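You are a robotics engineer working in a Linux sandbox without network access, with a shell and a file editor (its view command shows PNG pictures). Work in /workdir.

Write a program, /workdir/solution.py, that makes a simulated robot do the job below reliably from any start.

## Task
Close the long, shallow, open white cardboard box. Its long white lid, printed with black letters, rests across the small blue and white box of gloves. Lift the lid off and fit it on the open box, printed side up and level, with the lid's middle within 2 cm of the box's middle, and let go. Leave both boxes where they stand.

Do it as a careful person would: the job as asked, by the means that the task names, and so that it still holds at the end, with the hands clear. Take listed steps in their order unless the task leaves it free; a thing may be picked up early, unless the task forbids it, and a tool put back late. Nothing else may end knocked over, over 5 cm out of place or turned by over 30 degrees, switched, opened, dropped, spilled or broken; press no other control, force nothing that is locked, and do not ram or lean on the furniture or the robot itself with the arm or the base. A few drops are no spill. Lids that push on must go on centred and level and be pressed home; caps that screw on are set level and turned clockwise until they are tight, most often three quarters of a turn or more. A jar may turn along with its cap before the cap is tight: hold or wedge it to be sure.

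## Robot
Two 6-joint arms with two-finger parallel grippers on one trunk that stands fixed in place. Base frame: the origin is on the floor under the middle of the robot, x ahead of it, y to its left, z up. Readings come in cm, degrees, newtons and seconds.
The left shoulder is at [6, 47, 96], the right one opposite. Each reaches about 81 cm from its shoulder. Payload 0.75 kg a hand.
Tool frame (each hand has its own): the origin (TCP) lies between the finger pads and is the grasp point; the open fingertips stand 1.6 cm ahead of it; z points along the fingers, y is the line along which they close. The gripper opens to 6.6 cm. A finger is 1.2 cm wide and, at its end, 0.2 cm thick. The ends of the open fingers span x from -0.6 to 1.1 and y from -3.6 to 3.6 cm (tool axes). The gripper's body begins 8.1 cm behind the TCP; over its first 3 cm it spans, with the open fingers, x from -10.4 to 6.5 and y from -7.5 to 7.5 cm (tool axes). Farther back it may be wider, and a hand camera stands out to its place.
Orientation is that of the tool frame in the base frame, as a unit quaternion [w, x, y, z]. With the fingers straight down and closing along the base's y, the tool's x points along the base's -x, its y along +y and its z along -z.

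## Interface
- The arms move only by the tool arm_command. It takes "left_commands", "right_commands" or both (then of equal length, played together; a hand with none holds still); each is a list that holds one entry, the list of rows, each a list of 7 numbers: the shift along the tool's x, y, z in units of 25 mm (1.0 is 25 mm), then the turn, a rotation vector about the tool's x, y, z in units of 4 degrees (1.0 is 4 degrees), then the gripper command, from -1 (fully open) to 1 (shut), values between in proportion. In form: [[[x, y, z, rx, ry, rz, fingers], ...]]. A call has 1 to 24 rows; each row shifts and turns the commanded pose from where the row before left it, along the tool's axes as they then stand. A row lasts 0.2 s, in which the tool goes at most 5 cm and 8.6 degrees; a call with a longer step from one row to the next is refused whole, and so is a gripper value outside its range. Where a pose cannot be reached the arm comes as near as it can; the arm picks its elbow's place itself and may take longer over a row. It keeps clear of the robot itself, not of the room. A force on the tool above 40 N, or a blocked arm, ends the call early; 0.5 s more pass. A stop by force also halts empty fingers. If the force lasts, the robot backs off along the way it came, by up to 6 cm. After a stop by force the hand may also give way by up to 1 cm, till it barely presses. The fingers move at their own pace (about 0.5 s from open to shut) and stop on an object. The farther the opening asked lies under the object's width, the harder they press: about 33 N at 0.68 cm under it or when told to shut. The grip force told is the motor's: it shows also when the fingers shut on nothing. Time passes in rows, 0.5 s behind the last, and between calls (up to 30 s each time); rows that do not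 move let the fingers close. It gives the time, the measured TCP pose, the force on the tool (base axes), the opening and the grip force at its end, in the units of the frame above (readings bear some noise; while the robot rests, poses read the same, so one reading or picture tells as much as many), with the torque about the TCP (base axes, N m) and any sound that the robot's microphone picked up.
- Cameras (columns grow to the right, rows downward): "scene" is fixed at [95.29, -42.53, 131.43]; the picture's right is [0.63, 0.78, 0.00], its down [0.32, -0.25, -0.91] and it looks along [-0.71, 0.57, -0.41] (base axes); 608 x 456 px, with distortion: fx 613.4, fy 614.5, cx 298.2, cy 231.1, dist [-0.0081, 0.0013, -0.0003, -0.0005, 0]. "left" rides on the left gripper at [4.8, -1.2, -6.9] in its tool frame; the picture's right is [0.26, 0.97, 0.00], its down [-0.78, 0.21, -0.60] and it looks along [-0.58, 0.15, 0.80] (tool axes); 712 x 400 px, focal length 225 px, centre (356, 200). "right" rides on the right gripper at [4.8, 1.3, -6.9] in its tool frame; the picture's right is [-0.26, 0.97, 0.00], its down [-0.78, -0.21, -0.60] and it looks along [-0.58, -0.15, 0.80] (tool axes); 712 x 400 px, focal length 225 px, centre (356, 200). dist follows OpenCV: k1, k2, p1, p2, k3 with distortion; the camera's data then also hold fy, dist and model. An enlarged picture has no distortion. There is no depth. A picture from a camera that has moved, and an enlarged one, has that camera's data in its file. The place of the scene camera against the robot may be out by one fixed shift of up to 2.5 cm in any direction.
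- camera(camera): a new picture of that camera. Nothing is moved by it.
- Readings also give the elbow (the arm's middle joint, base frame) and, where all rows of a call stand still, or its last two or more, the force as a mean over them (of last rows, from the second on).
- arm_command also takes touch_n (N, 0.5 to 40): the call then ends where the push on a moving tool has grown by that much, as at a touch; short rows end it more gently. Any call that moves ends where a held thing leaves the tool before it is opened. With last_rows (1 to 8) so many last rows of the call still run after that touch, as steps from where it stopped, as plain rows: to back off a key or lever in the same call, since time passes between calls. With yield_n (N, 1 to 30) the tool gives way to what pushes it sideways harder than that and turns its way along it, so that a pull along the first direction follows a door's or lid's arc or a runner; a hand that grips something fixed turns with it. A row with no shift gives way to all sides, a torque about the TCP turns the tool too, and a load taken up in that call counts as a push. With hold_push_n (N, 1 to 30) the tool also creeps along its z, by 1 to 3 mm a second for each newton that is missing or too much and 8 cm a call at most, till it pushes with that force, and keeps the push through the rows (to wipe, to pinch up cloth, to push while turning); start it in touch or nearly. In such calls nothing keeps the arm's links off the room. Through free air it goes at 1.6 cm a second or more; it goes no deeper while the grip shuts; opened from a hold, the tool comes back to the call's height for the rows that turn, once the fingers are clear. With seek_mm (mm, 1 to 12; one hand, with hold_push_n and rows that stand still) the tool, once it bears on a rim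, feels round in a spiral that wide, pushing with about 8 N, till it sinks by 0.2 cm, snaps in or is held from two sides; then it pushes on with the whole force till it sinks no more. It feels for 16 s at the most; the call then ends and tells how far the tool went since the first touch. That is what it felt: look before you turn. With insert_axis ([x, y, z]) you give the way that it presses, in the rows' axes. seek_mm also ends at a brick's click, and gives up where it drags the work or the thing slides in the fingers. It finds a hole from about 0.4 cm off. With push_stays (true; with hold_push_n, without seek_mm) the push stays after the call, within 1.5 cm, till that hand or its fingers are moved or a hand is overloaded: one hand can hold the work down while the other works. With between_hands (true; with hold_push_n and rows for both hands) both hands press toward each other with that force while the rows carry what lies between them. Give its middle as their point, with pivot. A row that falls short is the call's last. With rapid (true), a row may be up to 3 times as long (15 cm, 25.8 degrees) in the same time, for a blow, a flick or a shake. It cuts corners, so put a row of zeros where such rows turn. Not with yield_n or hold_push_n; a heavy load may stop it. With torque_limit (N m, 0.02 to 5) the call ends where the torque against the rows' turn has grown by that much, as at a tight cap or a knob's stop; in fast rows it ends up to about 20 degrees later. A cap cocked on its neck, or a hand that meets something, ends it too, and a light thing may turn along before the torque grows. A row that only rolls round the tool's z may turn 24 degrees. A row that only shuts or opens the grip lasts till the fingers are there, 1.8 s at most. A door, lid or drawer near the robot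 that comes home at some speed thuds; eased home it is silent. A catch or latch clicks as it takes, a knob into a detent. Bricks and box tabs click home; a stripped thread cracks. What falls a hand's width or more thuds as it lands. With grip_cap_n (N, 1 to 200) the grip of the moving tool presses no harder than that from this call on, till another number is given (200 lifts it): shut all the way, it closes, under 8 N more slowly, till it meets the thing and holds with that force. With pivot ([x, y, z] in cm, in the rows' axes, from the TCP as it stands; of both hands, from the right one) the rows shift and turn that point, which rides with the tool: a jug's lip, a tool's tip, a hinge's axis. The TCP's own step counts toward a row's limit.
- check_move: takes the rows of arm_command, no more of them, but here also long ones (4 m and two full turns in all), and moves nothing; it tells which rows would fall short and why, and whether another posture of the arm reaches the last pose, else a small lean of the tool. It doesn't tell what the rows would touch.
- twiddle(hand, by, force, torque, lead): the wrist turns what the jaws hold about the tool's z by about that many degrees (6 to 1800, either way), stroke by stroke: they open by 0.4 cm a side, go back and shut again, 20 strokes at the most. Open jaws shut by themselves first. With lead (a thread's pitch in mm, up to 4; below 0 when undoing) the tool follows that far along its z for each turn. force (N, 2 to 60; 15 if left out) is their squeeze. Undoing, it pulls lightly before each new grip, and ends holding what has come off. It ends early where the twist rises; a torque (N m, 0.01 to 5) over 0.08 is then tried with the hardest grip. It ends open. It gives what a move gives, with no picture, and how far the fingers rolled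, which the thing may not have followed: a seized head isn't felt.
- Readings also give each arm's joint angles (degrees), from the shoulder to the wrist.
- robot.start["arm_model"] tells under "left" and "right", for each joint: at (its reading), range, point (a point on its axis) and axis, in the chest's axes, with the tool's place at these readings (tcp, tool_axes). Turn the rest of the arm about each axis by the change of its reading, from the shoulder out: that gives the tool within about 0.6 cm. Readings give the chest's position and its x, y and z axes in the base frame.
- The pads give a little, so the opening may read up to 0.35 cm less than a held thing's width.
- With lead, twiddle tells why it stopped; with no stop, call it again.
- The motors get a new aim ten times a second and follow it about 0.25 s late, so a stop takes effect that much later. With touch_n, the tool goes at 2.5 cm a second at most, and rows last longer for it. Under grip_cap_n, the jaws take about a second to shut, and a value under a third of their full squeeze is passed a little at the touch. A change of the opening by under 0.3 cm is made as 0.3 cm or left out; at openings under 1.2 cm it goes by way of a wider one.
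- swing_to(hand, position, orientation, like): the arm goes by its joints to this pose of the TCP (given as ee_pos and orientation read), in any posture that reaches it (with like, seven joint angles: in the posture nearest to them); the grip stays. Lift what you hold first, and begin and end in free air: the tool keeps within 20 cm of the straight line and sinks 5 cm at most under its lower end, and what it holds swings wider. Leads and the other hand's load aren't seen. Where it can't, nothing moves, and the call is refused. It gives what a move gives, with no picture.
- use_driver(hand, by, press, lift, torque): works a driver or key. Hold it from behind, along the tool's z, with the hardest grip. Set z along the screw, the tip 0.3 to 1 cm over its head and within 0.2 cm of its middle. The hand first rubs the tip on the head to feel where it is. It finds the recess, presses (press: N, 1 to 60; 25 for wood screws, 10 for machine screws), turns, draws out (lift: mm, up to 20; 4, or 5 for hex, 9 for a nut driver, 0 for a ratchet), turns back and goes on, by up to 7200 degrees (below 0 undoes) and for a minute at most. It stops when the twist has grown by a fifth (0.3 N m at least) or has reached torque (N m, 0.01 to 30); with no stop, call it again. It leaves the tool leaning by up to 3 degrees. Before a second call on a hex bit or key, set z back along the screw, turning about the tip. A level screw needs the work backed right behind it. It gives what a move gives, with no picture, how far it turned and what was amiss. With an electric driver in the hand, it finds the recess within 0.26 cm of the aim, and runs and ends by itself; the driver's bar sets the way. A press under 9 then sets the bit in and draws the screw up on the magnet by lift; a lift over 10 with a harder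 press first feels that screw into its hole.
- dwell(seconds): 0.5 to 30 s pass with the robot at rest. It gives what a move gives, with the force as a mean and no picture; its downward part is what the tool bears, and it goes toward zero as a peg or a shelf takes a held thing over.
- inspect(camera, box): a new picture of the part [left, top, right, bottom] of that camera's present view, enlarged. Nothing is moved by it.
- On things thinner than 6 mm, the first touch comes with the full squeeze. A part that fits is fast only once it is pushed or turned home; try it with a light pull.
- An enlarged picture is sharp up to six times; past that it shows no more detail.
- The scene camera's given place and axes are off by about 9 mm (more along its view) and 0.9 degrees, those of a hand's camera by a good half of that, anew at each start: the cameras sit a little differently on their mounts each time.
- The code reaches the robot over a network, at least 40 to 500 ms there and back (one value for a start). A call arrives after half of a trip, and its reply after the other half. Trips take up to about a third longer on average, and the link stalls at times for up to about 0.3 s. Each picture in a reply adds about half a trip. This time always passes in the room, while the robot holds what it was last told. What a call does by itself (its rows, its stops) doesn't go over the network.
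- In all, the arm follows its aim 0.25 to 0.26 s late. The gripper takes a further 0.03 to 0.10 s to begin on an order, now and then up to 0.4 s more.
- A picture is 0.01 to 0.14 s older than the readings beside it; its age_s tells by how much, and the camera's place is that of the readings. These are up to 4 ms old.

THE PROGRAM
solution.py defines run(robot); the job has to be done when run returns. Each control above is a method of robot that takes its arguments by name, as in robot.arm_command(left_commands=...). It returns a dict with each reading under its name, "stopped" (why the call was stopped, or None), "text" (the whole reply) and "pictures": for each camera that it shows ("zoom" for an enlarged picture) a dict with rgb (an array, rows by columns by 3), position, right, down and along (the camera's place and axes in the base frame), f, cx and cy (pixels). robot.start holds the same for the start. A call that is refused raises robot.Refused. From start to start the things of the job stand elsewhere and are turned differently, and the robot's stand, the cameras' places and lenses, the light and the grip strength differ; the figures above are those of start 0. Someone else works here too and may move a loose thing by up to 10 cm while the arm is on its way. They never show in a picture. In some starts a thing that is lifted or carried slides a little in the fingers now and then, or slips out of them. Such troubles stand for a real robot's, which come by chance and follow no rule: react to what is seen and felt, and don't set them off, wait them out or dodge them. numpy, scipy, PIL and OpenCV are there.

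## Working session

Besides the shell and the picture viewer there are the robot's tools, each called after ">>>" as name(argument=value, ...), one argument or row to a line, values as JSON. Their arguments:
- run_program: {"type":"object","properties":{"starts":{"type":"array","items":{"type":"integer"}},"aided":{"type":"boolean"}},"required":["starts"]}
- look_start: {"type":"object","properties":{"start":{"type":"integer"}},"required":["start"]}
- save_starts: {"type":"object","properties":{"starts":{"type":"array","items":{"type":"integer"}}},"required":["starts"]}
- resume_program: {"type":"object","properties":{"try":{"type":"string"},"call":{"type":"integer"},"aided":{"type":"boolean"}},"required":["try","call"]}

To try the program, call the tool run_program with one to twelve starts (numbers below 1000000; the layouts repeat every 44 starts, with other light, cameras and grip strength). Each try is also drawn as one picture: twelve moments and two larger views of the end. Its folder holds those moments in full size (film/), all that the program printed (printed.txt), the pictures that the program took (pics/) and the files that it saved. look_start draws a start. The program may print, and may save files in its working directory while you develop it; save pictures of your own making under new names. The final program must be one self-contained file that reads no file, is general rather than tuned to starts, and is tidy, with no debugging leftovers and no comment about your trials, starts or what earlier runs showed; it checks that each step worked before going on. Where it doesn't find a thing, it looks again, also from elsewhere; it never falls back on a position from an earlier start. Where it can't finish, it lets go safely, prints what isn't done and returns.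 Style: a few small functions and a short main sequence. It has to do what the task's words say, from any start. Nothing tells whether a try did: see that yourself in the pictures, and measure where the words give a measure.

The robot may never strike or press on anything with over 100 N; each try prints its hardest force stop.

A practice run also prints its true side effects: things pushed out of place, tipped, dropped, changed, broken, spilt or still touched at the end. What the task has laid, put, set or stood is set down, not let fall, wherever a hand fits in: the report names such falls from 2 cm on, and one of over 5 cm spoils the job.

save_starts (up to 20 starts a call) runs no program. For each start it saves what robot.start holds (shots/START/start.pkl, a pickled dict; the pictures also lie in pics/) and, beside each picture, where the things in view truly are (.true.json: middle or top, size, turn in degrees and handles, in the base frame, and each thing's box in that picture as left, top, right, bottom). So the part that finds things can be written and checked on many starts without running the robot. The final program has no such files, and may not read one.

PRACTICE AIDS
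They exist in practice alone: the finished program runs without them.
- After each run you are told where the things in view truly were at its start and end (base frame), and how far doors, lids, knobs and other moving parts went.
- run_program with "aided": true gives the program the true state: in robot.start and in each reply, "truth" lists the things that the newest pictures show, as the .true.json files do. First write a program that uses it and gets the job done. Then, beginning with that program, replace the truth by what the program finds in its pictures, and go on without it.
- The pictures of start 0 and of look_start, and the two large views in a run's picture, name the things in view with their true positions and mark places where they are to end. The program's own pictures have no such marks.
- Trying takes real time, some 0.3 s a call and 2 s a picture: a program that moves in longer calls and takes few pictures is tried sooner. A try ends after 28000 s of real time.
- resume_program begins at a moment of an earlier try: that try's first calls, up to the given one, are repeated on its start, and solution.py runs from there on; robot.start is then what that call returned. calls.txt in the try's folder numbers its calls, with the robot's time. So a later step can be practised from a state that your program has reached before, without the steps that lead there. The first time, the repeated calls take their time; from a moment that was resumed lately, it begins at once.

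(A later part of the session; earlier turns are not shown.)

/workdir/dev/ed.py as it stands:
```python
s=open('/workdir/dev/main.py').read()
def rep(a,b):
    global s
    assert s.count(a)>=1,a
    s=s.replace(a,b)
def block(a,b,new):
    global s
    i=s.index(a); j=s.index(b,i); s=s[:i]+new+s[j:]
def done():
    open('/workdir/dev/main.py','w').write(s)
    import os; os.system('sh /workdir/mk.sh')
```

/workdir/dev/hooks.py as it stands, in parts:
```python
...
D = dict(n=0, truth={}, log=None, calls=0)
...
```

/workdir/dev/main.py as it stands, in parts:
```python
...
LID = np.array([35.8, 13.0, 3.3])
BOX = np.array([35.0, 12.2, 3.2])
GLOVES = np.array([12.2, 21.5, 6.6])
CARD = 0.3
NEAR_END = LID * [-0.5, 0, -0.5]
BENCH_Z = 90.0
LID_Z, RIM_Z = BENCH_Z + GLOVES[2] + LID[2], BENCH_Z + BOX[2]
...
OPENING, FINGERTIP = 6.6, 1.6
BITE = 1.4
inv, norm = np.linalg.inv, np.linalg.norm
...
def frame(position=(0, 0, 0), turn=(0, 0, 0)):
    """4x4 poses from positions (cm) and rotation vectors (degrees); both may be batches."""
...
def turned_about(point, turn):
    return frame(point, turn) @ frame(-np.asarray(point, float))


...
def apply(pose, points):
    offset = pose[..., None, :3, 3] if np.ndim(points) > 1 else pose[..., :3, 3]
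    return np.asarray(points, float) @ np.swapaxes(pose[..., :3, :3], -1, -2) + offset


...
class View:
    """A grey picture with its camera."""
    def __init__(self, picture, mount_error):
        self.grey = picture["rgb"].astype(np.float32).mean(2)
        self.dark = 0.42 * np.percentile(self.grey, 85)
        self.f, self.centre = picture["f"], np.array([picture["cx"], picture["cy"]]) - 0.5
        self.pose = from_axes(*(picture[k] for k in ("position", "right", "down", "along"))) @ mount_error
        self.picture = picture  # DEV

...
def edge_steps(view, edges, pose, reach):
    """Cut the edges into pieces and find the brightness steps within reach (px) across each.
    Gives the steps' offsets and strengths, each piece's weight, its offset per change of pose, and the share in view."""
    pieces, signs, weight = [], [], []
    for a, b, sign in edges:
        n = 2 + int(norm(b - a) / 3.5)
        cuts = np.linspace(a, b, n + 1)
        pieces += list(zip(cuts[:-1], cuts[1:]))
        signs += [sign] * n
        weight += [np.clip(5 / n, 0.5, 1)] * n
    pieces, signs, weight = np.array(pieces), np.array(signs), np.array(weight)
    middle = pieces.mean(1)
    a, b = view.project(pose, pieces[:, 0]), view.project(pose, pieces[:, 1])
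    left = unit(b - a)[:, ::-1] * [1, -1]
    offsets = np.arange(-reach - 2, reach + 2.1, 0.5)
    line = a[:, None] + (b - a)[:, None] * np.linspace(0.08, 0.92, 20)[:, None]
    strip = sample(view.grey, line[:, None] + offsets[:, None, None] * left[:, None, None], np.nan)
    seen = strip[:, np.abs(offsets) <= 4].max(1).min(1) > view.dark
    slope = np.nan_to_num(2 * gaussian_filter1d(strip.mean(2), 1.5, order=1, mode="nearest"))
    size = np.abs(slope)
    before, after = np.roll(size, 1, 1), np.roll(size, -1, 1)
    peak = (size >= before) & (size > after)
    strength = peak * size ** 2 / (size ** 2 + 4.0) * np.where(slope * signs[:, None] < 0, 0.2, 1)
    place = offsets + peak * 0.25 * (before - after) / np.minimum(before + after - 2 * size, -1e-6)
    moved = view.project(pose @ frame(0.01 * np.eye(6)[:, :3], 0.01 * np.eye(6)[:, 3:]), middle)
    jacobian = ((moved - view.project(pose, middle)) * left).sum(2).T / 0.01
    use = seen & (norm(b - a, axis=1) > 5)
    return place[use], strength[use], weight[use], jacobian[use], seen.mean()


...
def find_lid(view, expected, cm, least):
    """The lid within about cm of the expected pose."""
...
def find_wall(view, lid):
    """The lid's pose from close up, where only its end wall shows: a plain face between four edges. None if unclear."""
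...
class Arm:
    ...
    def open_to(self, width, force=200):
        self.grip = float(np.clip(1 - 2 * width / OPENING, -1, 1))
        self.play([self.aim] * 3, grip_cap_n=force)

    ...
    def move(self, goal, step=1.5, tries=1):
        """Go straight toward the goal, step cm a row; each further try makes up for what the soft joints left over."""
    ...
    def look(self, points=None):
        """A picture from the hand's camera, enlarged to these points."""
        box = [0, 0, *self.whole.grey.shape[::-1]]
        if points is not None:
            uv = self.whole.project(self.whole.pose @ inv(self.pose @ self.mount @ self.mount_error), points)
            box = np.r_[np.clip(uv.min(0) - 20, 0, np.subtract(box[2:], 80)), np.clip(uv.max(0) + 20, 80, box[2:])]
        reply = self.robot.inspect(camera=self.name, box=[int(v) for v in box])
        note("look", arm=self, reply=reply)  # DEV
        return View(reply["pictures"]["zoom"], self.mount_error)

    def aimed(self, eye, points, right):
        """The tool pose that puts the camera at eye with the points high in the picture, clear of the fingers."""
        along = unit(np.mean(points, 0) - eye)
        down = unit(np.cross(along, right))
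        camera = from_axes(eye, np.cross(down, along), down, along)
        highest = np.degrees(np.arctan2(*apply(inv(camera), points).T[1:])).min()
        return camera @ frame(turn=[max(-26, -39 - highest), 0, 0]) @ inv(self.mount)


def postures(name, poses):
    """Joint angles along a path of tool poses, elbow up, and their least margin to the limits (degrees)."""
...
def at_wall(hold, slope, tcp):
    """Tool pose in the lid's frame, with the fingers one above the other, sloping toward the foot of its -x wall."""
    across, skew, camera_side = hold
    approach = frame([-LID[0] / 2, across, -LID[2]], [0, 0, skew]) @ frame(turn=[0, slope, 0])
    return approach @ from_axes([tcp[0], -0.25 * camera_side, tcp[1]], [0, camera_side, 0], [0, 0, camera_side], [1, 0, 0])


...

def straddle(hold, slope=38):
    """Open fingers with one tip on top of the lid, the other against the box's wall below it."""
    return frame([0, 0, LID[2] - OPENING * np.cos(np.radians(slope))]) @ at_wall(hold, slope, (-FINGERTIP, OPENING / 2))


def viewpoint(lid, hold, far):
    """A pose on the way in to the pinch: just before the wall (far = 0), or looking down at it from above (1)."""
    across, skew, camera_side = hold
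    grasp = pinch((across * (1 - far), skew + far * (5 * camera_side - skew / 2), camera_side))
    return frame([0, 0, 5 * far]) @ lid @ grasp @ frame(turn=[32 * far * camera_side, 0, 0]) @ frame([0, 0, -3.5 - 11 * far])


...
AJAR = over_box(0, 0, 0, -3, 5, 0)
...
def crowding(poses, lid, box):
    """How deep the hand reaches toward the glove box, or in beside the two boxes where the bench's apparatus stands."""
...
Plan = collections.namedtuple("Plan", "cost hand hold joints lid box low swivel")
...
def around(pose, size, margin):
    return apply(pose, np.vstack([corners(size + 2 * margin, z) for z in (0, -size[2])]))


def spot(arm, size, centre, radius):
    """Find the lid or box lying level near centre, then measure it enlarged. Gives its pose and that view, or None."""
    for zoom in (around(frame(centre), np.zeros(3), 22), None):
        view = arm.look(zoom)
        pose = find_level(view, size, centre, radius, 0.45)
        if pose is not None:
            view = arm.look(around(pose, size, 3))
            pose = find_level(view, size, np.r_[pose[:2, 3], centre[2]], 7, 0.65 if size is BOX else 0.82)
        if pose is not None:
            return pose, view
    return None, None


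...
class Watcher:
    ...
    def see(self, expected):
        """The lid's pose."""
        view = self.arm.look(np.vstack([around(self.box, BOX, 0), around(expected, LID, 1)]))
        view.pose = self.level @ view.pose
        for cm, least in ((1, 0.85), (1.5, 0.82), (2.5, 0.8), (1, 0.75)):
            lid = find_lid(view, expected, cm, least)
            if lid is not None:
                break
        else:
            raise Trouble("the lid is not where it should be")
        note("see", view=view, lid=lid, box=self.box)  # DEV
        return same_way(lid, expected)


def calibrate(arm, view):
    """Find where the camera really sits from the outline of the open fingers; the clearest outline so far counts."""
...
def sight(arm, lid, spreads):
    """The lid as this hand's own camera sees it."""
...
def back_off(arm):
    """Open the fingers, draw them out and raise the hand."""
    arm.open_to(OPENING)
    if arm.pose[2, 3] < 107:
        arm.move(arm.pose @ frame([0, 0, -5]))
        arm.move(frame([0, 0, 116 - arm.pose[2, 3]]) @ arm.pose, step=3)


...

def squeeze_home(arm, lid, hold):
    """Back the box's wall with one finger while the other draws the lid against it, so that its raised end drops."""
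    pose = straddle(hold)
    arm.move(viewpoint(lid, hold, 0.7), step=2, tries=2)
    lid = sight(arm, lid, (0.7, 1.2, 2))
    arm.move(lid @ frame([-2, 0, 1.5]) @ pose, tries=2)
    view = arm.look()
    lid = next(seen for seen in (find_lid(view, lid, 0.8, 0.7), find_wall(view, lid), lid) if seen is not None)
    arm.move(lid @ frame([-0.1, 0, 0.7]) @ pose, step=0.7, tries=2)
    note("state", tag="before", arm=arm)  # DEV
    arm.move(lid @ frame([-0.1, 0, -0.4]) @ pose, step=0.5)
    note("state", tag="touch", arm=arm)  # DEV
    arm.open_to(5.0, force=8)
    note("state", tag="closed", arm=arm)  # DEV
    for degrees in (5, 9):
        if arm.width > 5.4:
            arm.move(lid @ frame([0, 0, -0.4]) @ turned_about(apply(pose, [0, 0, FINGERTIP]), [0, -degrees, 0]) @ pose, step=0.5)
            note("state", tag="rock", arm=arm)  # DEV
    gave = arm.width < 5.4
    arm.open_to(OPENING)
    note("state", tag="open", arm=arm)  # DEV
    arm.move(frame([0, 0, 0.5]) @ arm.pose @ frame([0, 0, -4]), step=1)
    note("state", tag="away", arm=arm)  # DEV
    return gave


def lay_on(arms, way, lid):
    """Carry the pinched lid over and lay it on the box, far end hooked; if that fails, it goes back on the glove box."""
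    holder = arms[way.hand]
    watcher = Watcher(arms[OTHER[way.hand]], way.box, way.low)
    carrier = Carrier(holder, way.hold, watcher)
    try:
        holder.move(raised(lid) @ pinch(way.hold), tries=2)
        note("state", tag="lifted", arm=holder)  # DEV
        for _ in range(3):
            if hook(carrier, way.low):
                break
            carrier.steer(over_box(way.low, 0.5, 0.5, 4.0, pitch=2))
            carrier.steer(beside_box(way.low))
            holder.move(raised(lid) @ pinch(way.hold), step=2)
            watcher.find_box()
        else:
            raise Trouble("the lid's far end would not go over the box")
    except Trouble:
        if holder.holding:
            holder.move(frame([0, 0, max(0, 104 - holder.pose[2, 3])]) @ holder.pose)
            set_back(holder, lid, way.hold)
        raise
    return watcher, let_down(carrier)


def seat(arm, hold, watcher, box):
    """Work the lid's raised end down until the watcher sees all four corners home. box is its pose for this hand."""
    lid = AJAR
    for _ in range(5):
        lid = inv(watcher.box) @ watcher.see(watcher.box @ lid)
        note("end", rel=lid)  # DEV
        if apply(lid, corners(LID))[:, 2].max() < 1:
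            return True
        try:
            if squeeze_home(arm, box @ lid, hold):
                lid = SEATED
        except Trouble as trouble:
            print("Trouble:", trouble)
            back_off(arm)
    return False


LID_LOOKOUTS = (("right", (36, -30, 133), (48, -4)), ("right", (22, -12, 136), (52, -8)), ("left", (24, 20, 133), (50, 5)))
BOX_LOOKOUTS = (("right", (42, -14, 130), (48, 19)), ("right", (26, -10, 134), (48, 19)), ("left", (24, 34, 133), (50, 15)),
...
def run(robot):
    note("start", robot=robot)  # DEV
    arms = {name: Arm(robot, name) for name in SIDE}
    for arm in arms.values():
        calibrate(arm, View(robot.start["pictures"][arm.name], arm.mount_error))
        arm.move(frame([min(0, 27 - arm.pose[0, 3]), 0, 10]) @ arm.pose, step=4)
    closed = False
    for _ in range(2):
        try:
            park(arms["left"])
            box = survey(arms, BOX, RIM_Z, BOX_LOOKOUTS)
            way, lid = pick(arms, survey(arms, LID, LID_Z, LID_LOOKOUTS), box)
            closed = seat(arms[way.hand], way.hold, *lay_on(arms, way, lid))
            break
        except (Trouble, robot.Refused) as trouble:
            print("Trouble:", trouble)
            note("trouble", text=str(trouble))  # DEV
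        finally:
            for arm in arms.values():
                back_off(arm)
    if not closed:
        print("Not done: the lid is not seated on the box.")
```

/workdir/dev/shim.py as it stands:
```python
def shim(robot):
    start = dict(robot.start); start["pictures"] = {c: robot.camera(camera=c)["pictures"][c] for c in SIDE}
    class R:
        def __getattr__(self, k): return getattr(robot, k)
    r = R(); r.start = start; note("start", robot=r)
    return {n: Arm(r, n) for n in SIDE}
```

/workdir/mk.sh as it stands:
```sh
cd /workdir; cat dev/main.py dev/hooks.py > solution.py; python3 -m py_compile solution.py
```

```bash
cd /workdir; cat > /tmp/e.py <<'EOF'
exec(open('/workdir/dev/ed.py').read())
block('def straddle(','def viewpoint','''def straddle(hold, slope=38):
    """Fingers with one tip on top of the lid, the other against the box's wall below it; they close along the lid."""
    across, skew, camera_side = hold
    tips = frame([0, 0, LID[2] - SPAN * np.cos(np.radians(slope))]) @ at_wall((0, 0, camera_side), slope, (0, SPAN / 2))
    return tips @ frame([0.25, 0, 0], [0, skew * camera_side, 0]) @ frame([-0.25, 0, -FINGERTIP])


''')
rep("BITE = 1.4","BITE, SPAN = 1.4, 6.1")
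block('''        reply = self.robot.inspect(''','    def aimed(','''        views = []
        while len(views) < 4 and all(view.glare > 0.1 for view in views):
            reply = self.robot.inspect(camera=self.name, box=[int(v) for v in box])
            views.append(View(reply["pictures"]["zoom"], self.mount_error))
        note("look", arm=self, reply=reply)  # DEV
        return min(views, key=lambda view: view.glare)

''')
rep('''        """A picture from the hand's camera, enlarged to these points."""''','''        """A picture from the hand's camera, enlarged to these points, and taken again if overexposed."""''')
rep('''        self.dark = 0.42 * np.percentile(self.grey, 85)
''','''        self.dark, self.glare = 0.42 * np.percentile(self.grey, 85), np.mean(self.grey > GLARE)
''')
rep('''CARD = 0.3
''','''CARD = 0.3
GLARE = 251
''')
rep('''    seen = strip[:, np.abs(offsets) <= 4].max(1).min(1) > view.dark
''','''    near = strip[:, np.abs(offsets) <= 4]
    seen = (near.max(1).min(1) > view.dark) & (near.mean(2).min(1) < GLARE)
''')
block('''        view = self.arm.look(np.vstack([around(self.box''','''            lid = find_lid(view, expected, cm, least)''','''        for cm, least in ((1, 0.85), (1.5, 0.82), (2.5, 0.8), (1, 0.75), (2, 0.7)):
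            view = self.arm.look(np.vstack([around(self.box, BOX, 0), around(expected, LID, cm)]))
            view.pose = self.level @ view.pose
''')
rep('''LID_LOOKOUTS = (("right", (36, -30, 133), (48, -4)), ("right", (22, -12, 136), (52, -8)), ("left", (24, 20, 133), (50, 5)))''',
'''LID_LOOKOUTS = (("right", (38, -38, 133), (48, -8)), ("right", (36, -22, 133), (48, 4)), ("right", (20, -14, 136), (54, -12)),
                ("left", (24, 20, 133), (50, 5)))''')
rep("0.65 if size is BOX else 0.82","0.64 if size is BOX else 0.78")
block('def squeeze_home','def lay_on','''def squarest(arm, way, lid):
    """The hold for the squeeze: as nearly along the lid as the arm has room for."""
    _, skew, camera_side = way.hold
    for share in (0, 0.25, 0.5, 0.75, 1):
        hold = (0, share * skew, camera_side)
        path = [viewpoint(lid, hold, 0.7), lid @ straddle(hold), lid @ straddle(hold) @ frame([0, 0, -4])]
        joints, margin = postures(arm.name, [arm.pose] + path)
        if margin > 8 and np.abs(joints[0] - arm.reply[arm.name + "_joint angles"]).max() < 45 and not crowding(path, way.lid, way.box):
            break
    note("squarest", hold=hold, margin=margin)  # DEV
    return hold


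def squeeze_home(arm, lid, hold):
    """Back the box's wall with one finger while the other draws the lid against it, so that its raised end drops."""
    pose = straddle(hold)
    arm.move(viewpoint(lid, hold, 0.7), step=2, tries=2)
    arm.open_to(SPAN)
    lid = sight(arm, lid, (0.7, 1.2, 2))
    arm.move(lid @ frame([-2, 0, 1.5]) @ pose, tries=2)
    view = arm.look()
    lid = next(seen for seen in (find_lid(view, lid, 0.8, 0.7), find_wall(view, lid), lid) if seen is not None)
    arm.move(lid @ frame([-0.1, 0, 0.7]) @ pose, step=0.7, tries=2)
    note("state", tag="before", arm=arm)  # DEV
    arm.move(lid @ frame([-0.1, 0, -PRESS]) @ pose, step=0.5)
    note("state", tag="touch", arm=arm)  # DEV
    arm.open_to(SPAN - 1.6, force=FORCE)
    note("state", tag="closed", arm=arm)  # DEV
    for degrees in ROCKS:
        if arm.width > SPAN - 1.3:
            arm.move(lid @ frame([0, 0, -PRESS]) @ turned_about(apply(pose, [0, 0, FINGERTIP]), [0, -degrees, 0]) @ pose, step=0.5)
            note("state", tag="rock", arm=arm)  # DEV
    gave = arm.width < SPAN - 1.3
    arm.open_to(OPENING)
    note("state", tag="open", arm=arm)  # DEV
    arm.move(frame([0, 0, 0.5]) @ arm.pose @ frame([0, 0, -4]), step=1)
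    note("state", tag="away", arm=arm)  # DEV
    return gave


PRESS, FORCE, ROCKS = 0.1, 8, (4, 8)


''')
rep("def seat(arm, hold, watcher, box):","def seat(arm, way, watcher, box):")
rep("squeeze_home(arm, box @ lid, hold)","squeeze_home(arm, box @ lid, squarest(arm, way, box @ lid))")
rep("seat(arms[way.hand], way.hold, *lay_on","seat(arms[way.hand], way, *lay_on")
done()
EOF
python3 /tmp/e.py
cat > dev/probe.py <<'EOF'
def rel():
    L,B=D['truth']['chart paper box lid'],D['truth']['chart paper box']
    yaw=np.radians((B['yaw']+90)%180-90); u=np.array([np.cos(yaw),np.sin(yaw)])
    return np.subtract(L['centre'][:2],B['centre'][:2])@u, L, B
_note=note
def note(what,**k):
    _note(what,**k)
    if what=='state':
        g,L,B=rel(); a=k['arm']; print(f"{k['tag'][:2]} w{a.width:.1f} g{g:.1f} z{L['centre'][2]} f{a.reply[a.name+'_contact_force'][2]:.0f}",end=' | ')
    if what=='squarest': print(k['hold'],round(k['margin']))
def run(robot):
    arms=shim(robot); arm=min(arms.values(),key=lambda a:a.pose[2,3]); arm.grip=-1.0
    calibrate(arm,arm.look()); g,L,B=rel(); side=np.sign(arm.pose[2,1])
    box=frame([*B['centre'][:2],RIM_Z],[0,0,(B['yaw']+90)%180-90]); z=(inv(box)@arm.pose)[:3,2]
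    way=Plan(0,arm.name,(0,round(np.degrees(np.arctan2(z[1],z[0]))/15)*15,side),None,frame([50,-40,100]),box,-1,0)
    lid=box@AJAR
    for _ in range(3):
        try: squeeze_home(arm,lid,squarest(arm,way,lid))
        except Trouble as t: print(str(t)[:60]); back_off(arm)
        print('B',np.subtract(rel()[2]['centre'],B['centre'])[:2],rel()[2]['yaw']-B['yaw'])
        if rel()[1]['centre'][2]<92.1: break
EOF
cat dev/main.py dev/hooks.py dev/shim.py dev/probe.py > solution.py
for p in 028_start0 028_start21 028_start25 022_start9 026_start11; do t=$(grep -B3 -m1 "^end" runs/$p/log.txt | grep "^tilt\|^out" | tail -1 | awk '{print $2}'); echo $p $t $(awk -v t=$t '$2==t' runs/$p/calls.txt | head -1); done
```

```text
028_start0 77.0 67 77.0 s arm_command
028_start21 81.9 65 81.9 s arm_command
028_start25 135.6 89 135.6 s arm_command
022_start9 129.1 90 129.1 s arm_command
026_start11 98.9 79 98.9 s arm_command
```

>>> resume_program(
  try="028_start0",
  call=67,
  aided=true,
)

```text
start 0: the program ran to its end; ended at 128 s after 35 calls; force stops 0; side effects: none; picture: runs/029_start0/film.png
truly, at the start (base frame, cm): chart paper box lid middle [54.0, -5.1, 98.2], turned 0.0 degrees; chart paper box middle [44.8, 19.5, 91.6], turned -170.0 degrees; box of nitrile gloves middle [54.0, -5.1, 93.3], turned -90.0 degrees; steel bath lid middle [56.5, 56.0, 120.7], turned -90.0 degrees
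truly, at the end (base frame, cm): chart paper box lid middle [43.4, 18.6, 91.9], turned 10.0 degrees; chart paper box middle [43.4, 18.6, 91.6], turned -170.0 degrees; box of nitrile gloves middle [54.0, -5.1, 93.3], turned -90.0 degrees
truly, parts that move: centrifuge lid turns from 0 (shut) to 100 (open) degrees: -0 at the start, -0 to -0 on the way, -0 at the end; centrifuge speed knob turns from 0 (shut) to 270 (open) degrees: 0 at the start, 0 to 0 on the way, 0 at the end
(0, 0, np.float64(-1.0)) 12
be w6.1 g0.6 z93.4 f-1 | to w6.2 g0.6 z93.3 f14 | cl w6.0 g0.6 z93.5 f13 | ro w6.1 g0.5 z94.0 f19 | ro w6.1 g0.4 z94.8 f21 | op w6.6 g0.4 z94.4 f17 | aw w6.6 g0.3 z93.4 f-10 | B [-0.6 -0.3] 0.0
(0, 0, np.float64(-1.0)) 19
be w6.1 g0.3 z93.4 f-2 | to w6.1 g0.2 z93.4 f10 | cl w5.3 g0.1 z94.4 f12 | ro w5.1 g-0.1 z95.4 f16 | ro w5.0 g-0.2 z96.3 f17 | op w6.6 g0.0 z91.9 f6 | aw w6.6 g0.0 z91.9 f-10 | B [-0.4 -1.1] -1.0
```

>>> resume_program(
  try="028_start21",
  call=65,
  aided=true,
)

```text
start 21: the program ran to its end; ended at 155 s after 46 calls; force stops 0; side effects: none; picture: runs/030_start21/film.png
truly, at the start (base frame, cm): chart paper box lid middle [49.0, -10.3, 98.2], turned 0.0 degrees; chart paper box middle [60.9, 16.4, 91.6], turned 11.0 degrees; centrifuge power button middle [53.7, -61.4, 92.6], slid to -0.0 (shut 0.0, open 0.2); centrifuge speed knob middle [53.0, -56.0, 93.2], turned to 0.0 degrees (shut 0.0, open 270.0); centrifuge lid middle [67.9, -53.0, 107.6], turned to -0.0 degrees (shut 0.0, open 100.0); centrifuge middle [68.2, -53.0, 98.0], turned -90.0 degrees
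truly, at the end (base frame, cm): chart paper box lid middle [61.0, 16.5, 93.4], turned 12.0 degrees; chart paper box middle [60.5, 16.5, 91.6], turned 12.0 degrees; box of nitrile gloves middle [49.0, -10.3, 93.3], turned -90.0 degrees; warming bath cord middle [84.2, 16.7, 114.8]; warming bath return hose middle [62.3, 38.0, 128.3]; steel bath lid middle [51.5, 51.0, 120.7], turned -90.0 degrees
truly, parts that move: centrifuge power button slides from 0 (shut) to 2 (open) mm: -0 at the start, -0 to -0 on the way, -0 at the end; centrifuge speed knob turns from 0 (shut) to 270 (open) degrees: 0 at the start, 0 to 0 on the way, 0 at the end; centrifuge lid turns from 0 (shut) to 100 (open) degrees: -0 at the start, -0 to -0 on the way, -0 at the end
(0, 0, np.float64(-1.0)) 31
be w6.1 g0.6 z93.4 f5 | to w6.1 g0.6 z93.4 f7 | cl w5.4 g0.5 z93.3 f7 | ro w5.1 g0.5 z93.4 f11 | ro w5.1 g0.5 z93.4 f14 | op w6.6 g0.5 z93.4 f9 | aw w6.6 g0.5 z93.4 f-6 | B [ 0.2 -0.1] 0.0
(0, 0, np.float64(-1.0)) 31
be w6.1 g0.5 z93.4 f1 | to w6.1 g0.5 z93.4 f9 | cl w6.0 g0.4 z93.3 f10 | ro w5.7 g0.4 z93.3 f11 | ro w5.7 g0.4 z93.4 f13 | op w6.6 g0.4 z93.3 f10 | aw w6.6 g0.4 z93.4 f-4 | B [ 0.3 -0.1] 0.0
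(0, 0, np.float64(-1.0)) 31
be w6.1 g0.5 z93.4 f-4 | to w6.1 g0.5 z93.4 f3 | cl w4.6 g0.5 z93.4 f3 | op w6.6 g0.5 z93.4 f-2 | aw w6.6 g0.5 z93.4 f-9 | B [ 0.3 -0.1] 0.0
```

>>> resume_program(
  try="028_start25",
  call=89,
  aided=true,
)

```text
start 25: the program ran to its end; ended at 169 s after 18 calls; force stops 0; side effects: none; picture: runs/031_start25/film.png
truly, at the start (base frame, cm): chart paper box lid middle [44.0, 0.4, 98.2], turned 0.0 degrees; chart paper box middle [35.8, 31.3, 91.6], turned 164.0 degrees; centrifuge speed knob middle [48.1, -46.0, 93.2], turned to 0.0 degrees (shut 0.0, open 270.0); centrifuge power button middle [48.7, -51.4, 92.6], slid to -0.0 (shut 0.0, open 0.2); centrifuge lid middle [62.9, -43.0, 107.6], turned to -0.0 degrees (shut 0.0, open 100.0); centrifuge middle [63.2, -43.0, 98.0], turned -90.0 degrees; box of nitrile gloves middle [44.0, 0.4, 93.3], turned -90.0 degrees
truly, at the end (base frame, cm): chart paper box lid middle [36.8, 31.7, 91.9], turned -14.0 degrees; chart paper box middle [36.7, 31.8, 91.6], turned 166.0 degrees; box of nitrile gloves middle [44.0, 0.4, 93.3], turned -90.0 degrees
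truly, parts that move: centrifuge speed knob turns from 0 (shut) to 270 (open) degrees: 0 at the start, 0 to 0 on the way, 0 at the end; centrifuge power button slides from 0 (shut) to 2 (open) mm: -0 at the start, -0 to -0 on the way, -0 at the end; centrifuge lid turns from 0 (shut) to 100 (open) degrees: -0 at the start, -0 to -0 on the way, -0 at the end
(0, 60, np.float64(1.0)) 10
be w6.0 g0.5 z93.4 f6 | to w6.1 g0.4 z93.3 f14 | cl w6.0 g0.4 z93.3 f13 | ro w6.1 g0.3 z93.5 f22 | ro w6.4 g0.3 z94.0 f25 | op w6.6 g0.1 z91.9 f-2 | aw w6.6 g0.1 z91.9 f1 | B [ 1.3 -0.2] 0.0
```

>>> resume_program(
  try="022_start9",
  call=90,
  aided=true,
)

```text
start 9: the program ran to its end; ended at 185 s after 31 calls; force stops 0; side effects: none; picture: runs/032_start9/film.png
truly, at the start (base frame, cm): chart paper box lid middle [50.6, -13.0, 98.2], turned 0.0 degrees; chart paper box middle [54.6, 21.8, 91.6], turned -31.0 degrees; centrifuge power button middle [58.7, -56.4, 92.6], slid to -0.0 (shut 0.0, open 0.2); centrifuge speed knob middle [58.0, -51.0, 93.2], turned to 0.0 degrees (shut 0.0, open 270.0); box of nitrile gloves middle [50.6, -13.0, 93.3], turned -90.0 degrees; centrifuge lid middle [72.9, -48.0, 107.6], turned to -0.0 degrees (shut 0.0, open 100.0)
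truly, at the end (base frame, cm): chart paper box lid middle [55.6, 21.3, 91.9], turned -28.0 degrees; chart paper box middle [55.5, 21.4, 91.6], turned -28.0 degrees; box of nitrile gloves middle [50.6, -13.0, 93.3], turned -90.0 degrees; steel bath lid middle [56.5, 56.0, 120.7], turned -90.0 degrees
truly, parts that move: centrifuge power button slides from 0 (shut) to 2 (open) mm: -0 at the start, -0 to -0 on the way, -0 at the end; centrifuge speed knob turns from 0 (shut) to 270 (open) degrees: 0 at the start, 0 to 0 on the way, 0 at the end; centrifuge lid turns from 0 (shut) to 100 (open) degrees: -0 at the start, -0 to -0 on the way, -0 at the end
(0, 33.75, np.float64(1.0)) 19
be w6.1 g0.9 z93.3 f1 | to w6.1 g0.9 z93.3 f10 | cl w5.9 g0.8 z93.3 f9 | ro w5.8 g0.6 z93.4 f14 | ro w5.9 g0.3 z93.4 f14 | op w6.6 g0.2 z93.4 f10 | aw w6.6 g0.2 z93.4 f-5 | B [ 1.  -0.4] 0.0
(0, 33.75, np.float64(1.0)) 19
be w6.1 g0.2 z93.4 f1 | to w6.1 g0.3 z93.4 f10 | cl w5.9 g0.3 z93.3 f8 | ro w4.6 g0.1 z92.5 f4 | op w6.6 g0.1 z91.9 f5 | aw w6.6 g0.1 z91.9 f-4 | B [ 1.5 -0.6] 0.0
```

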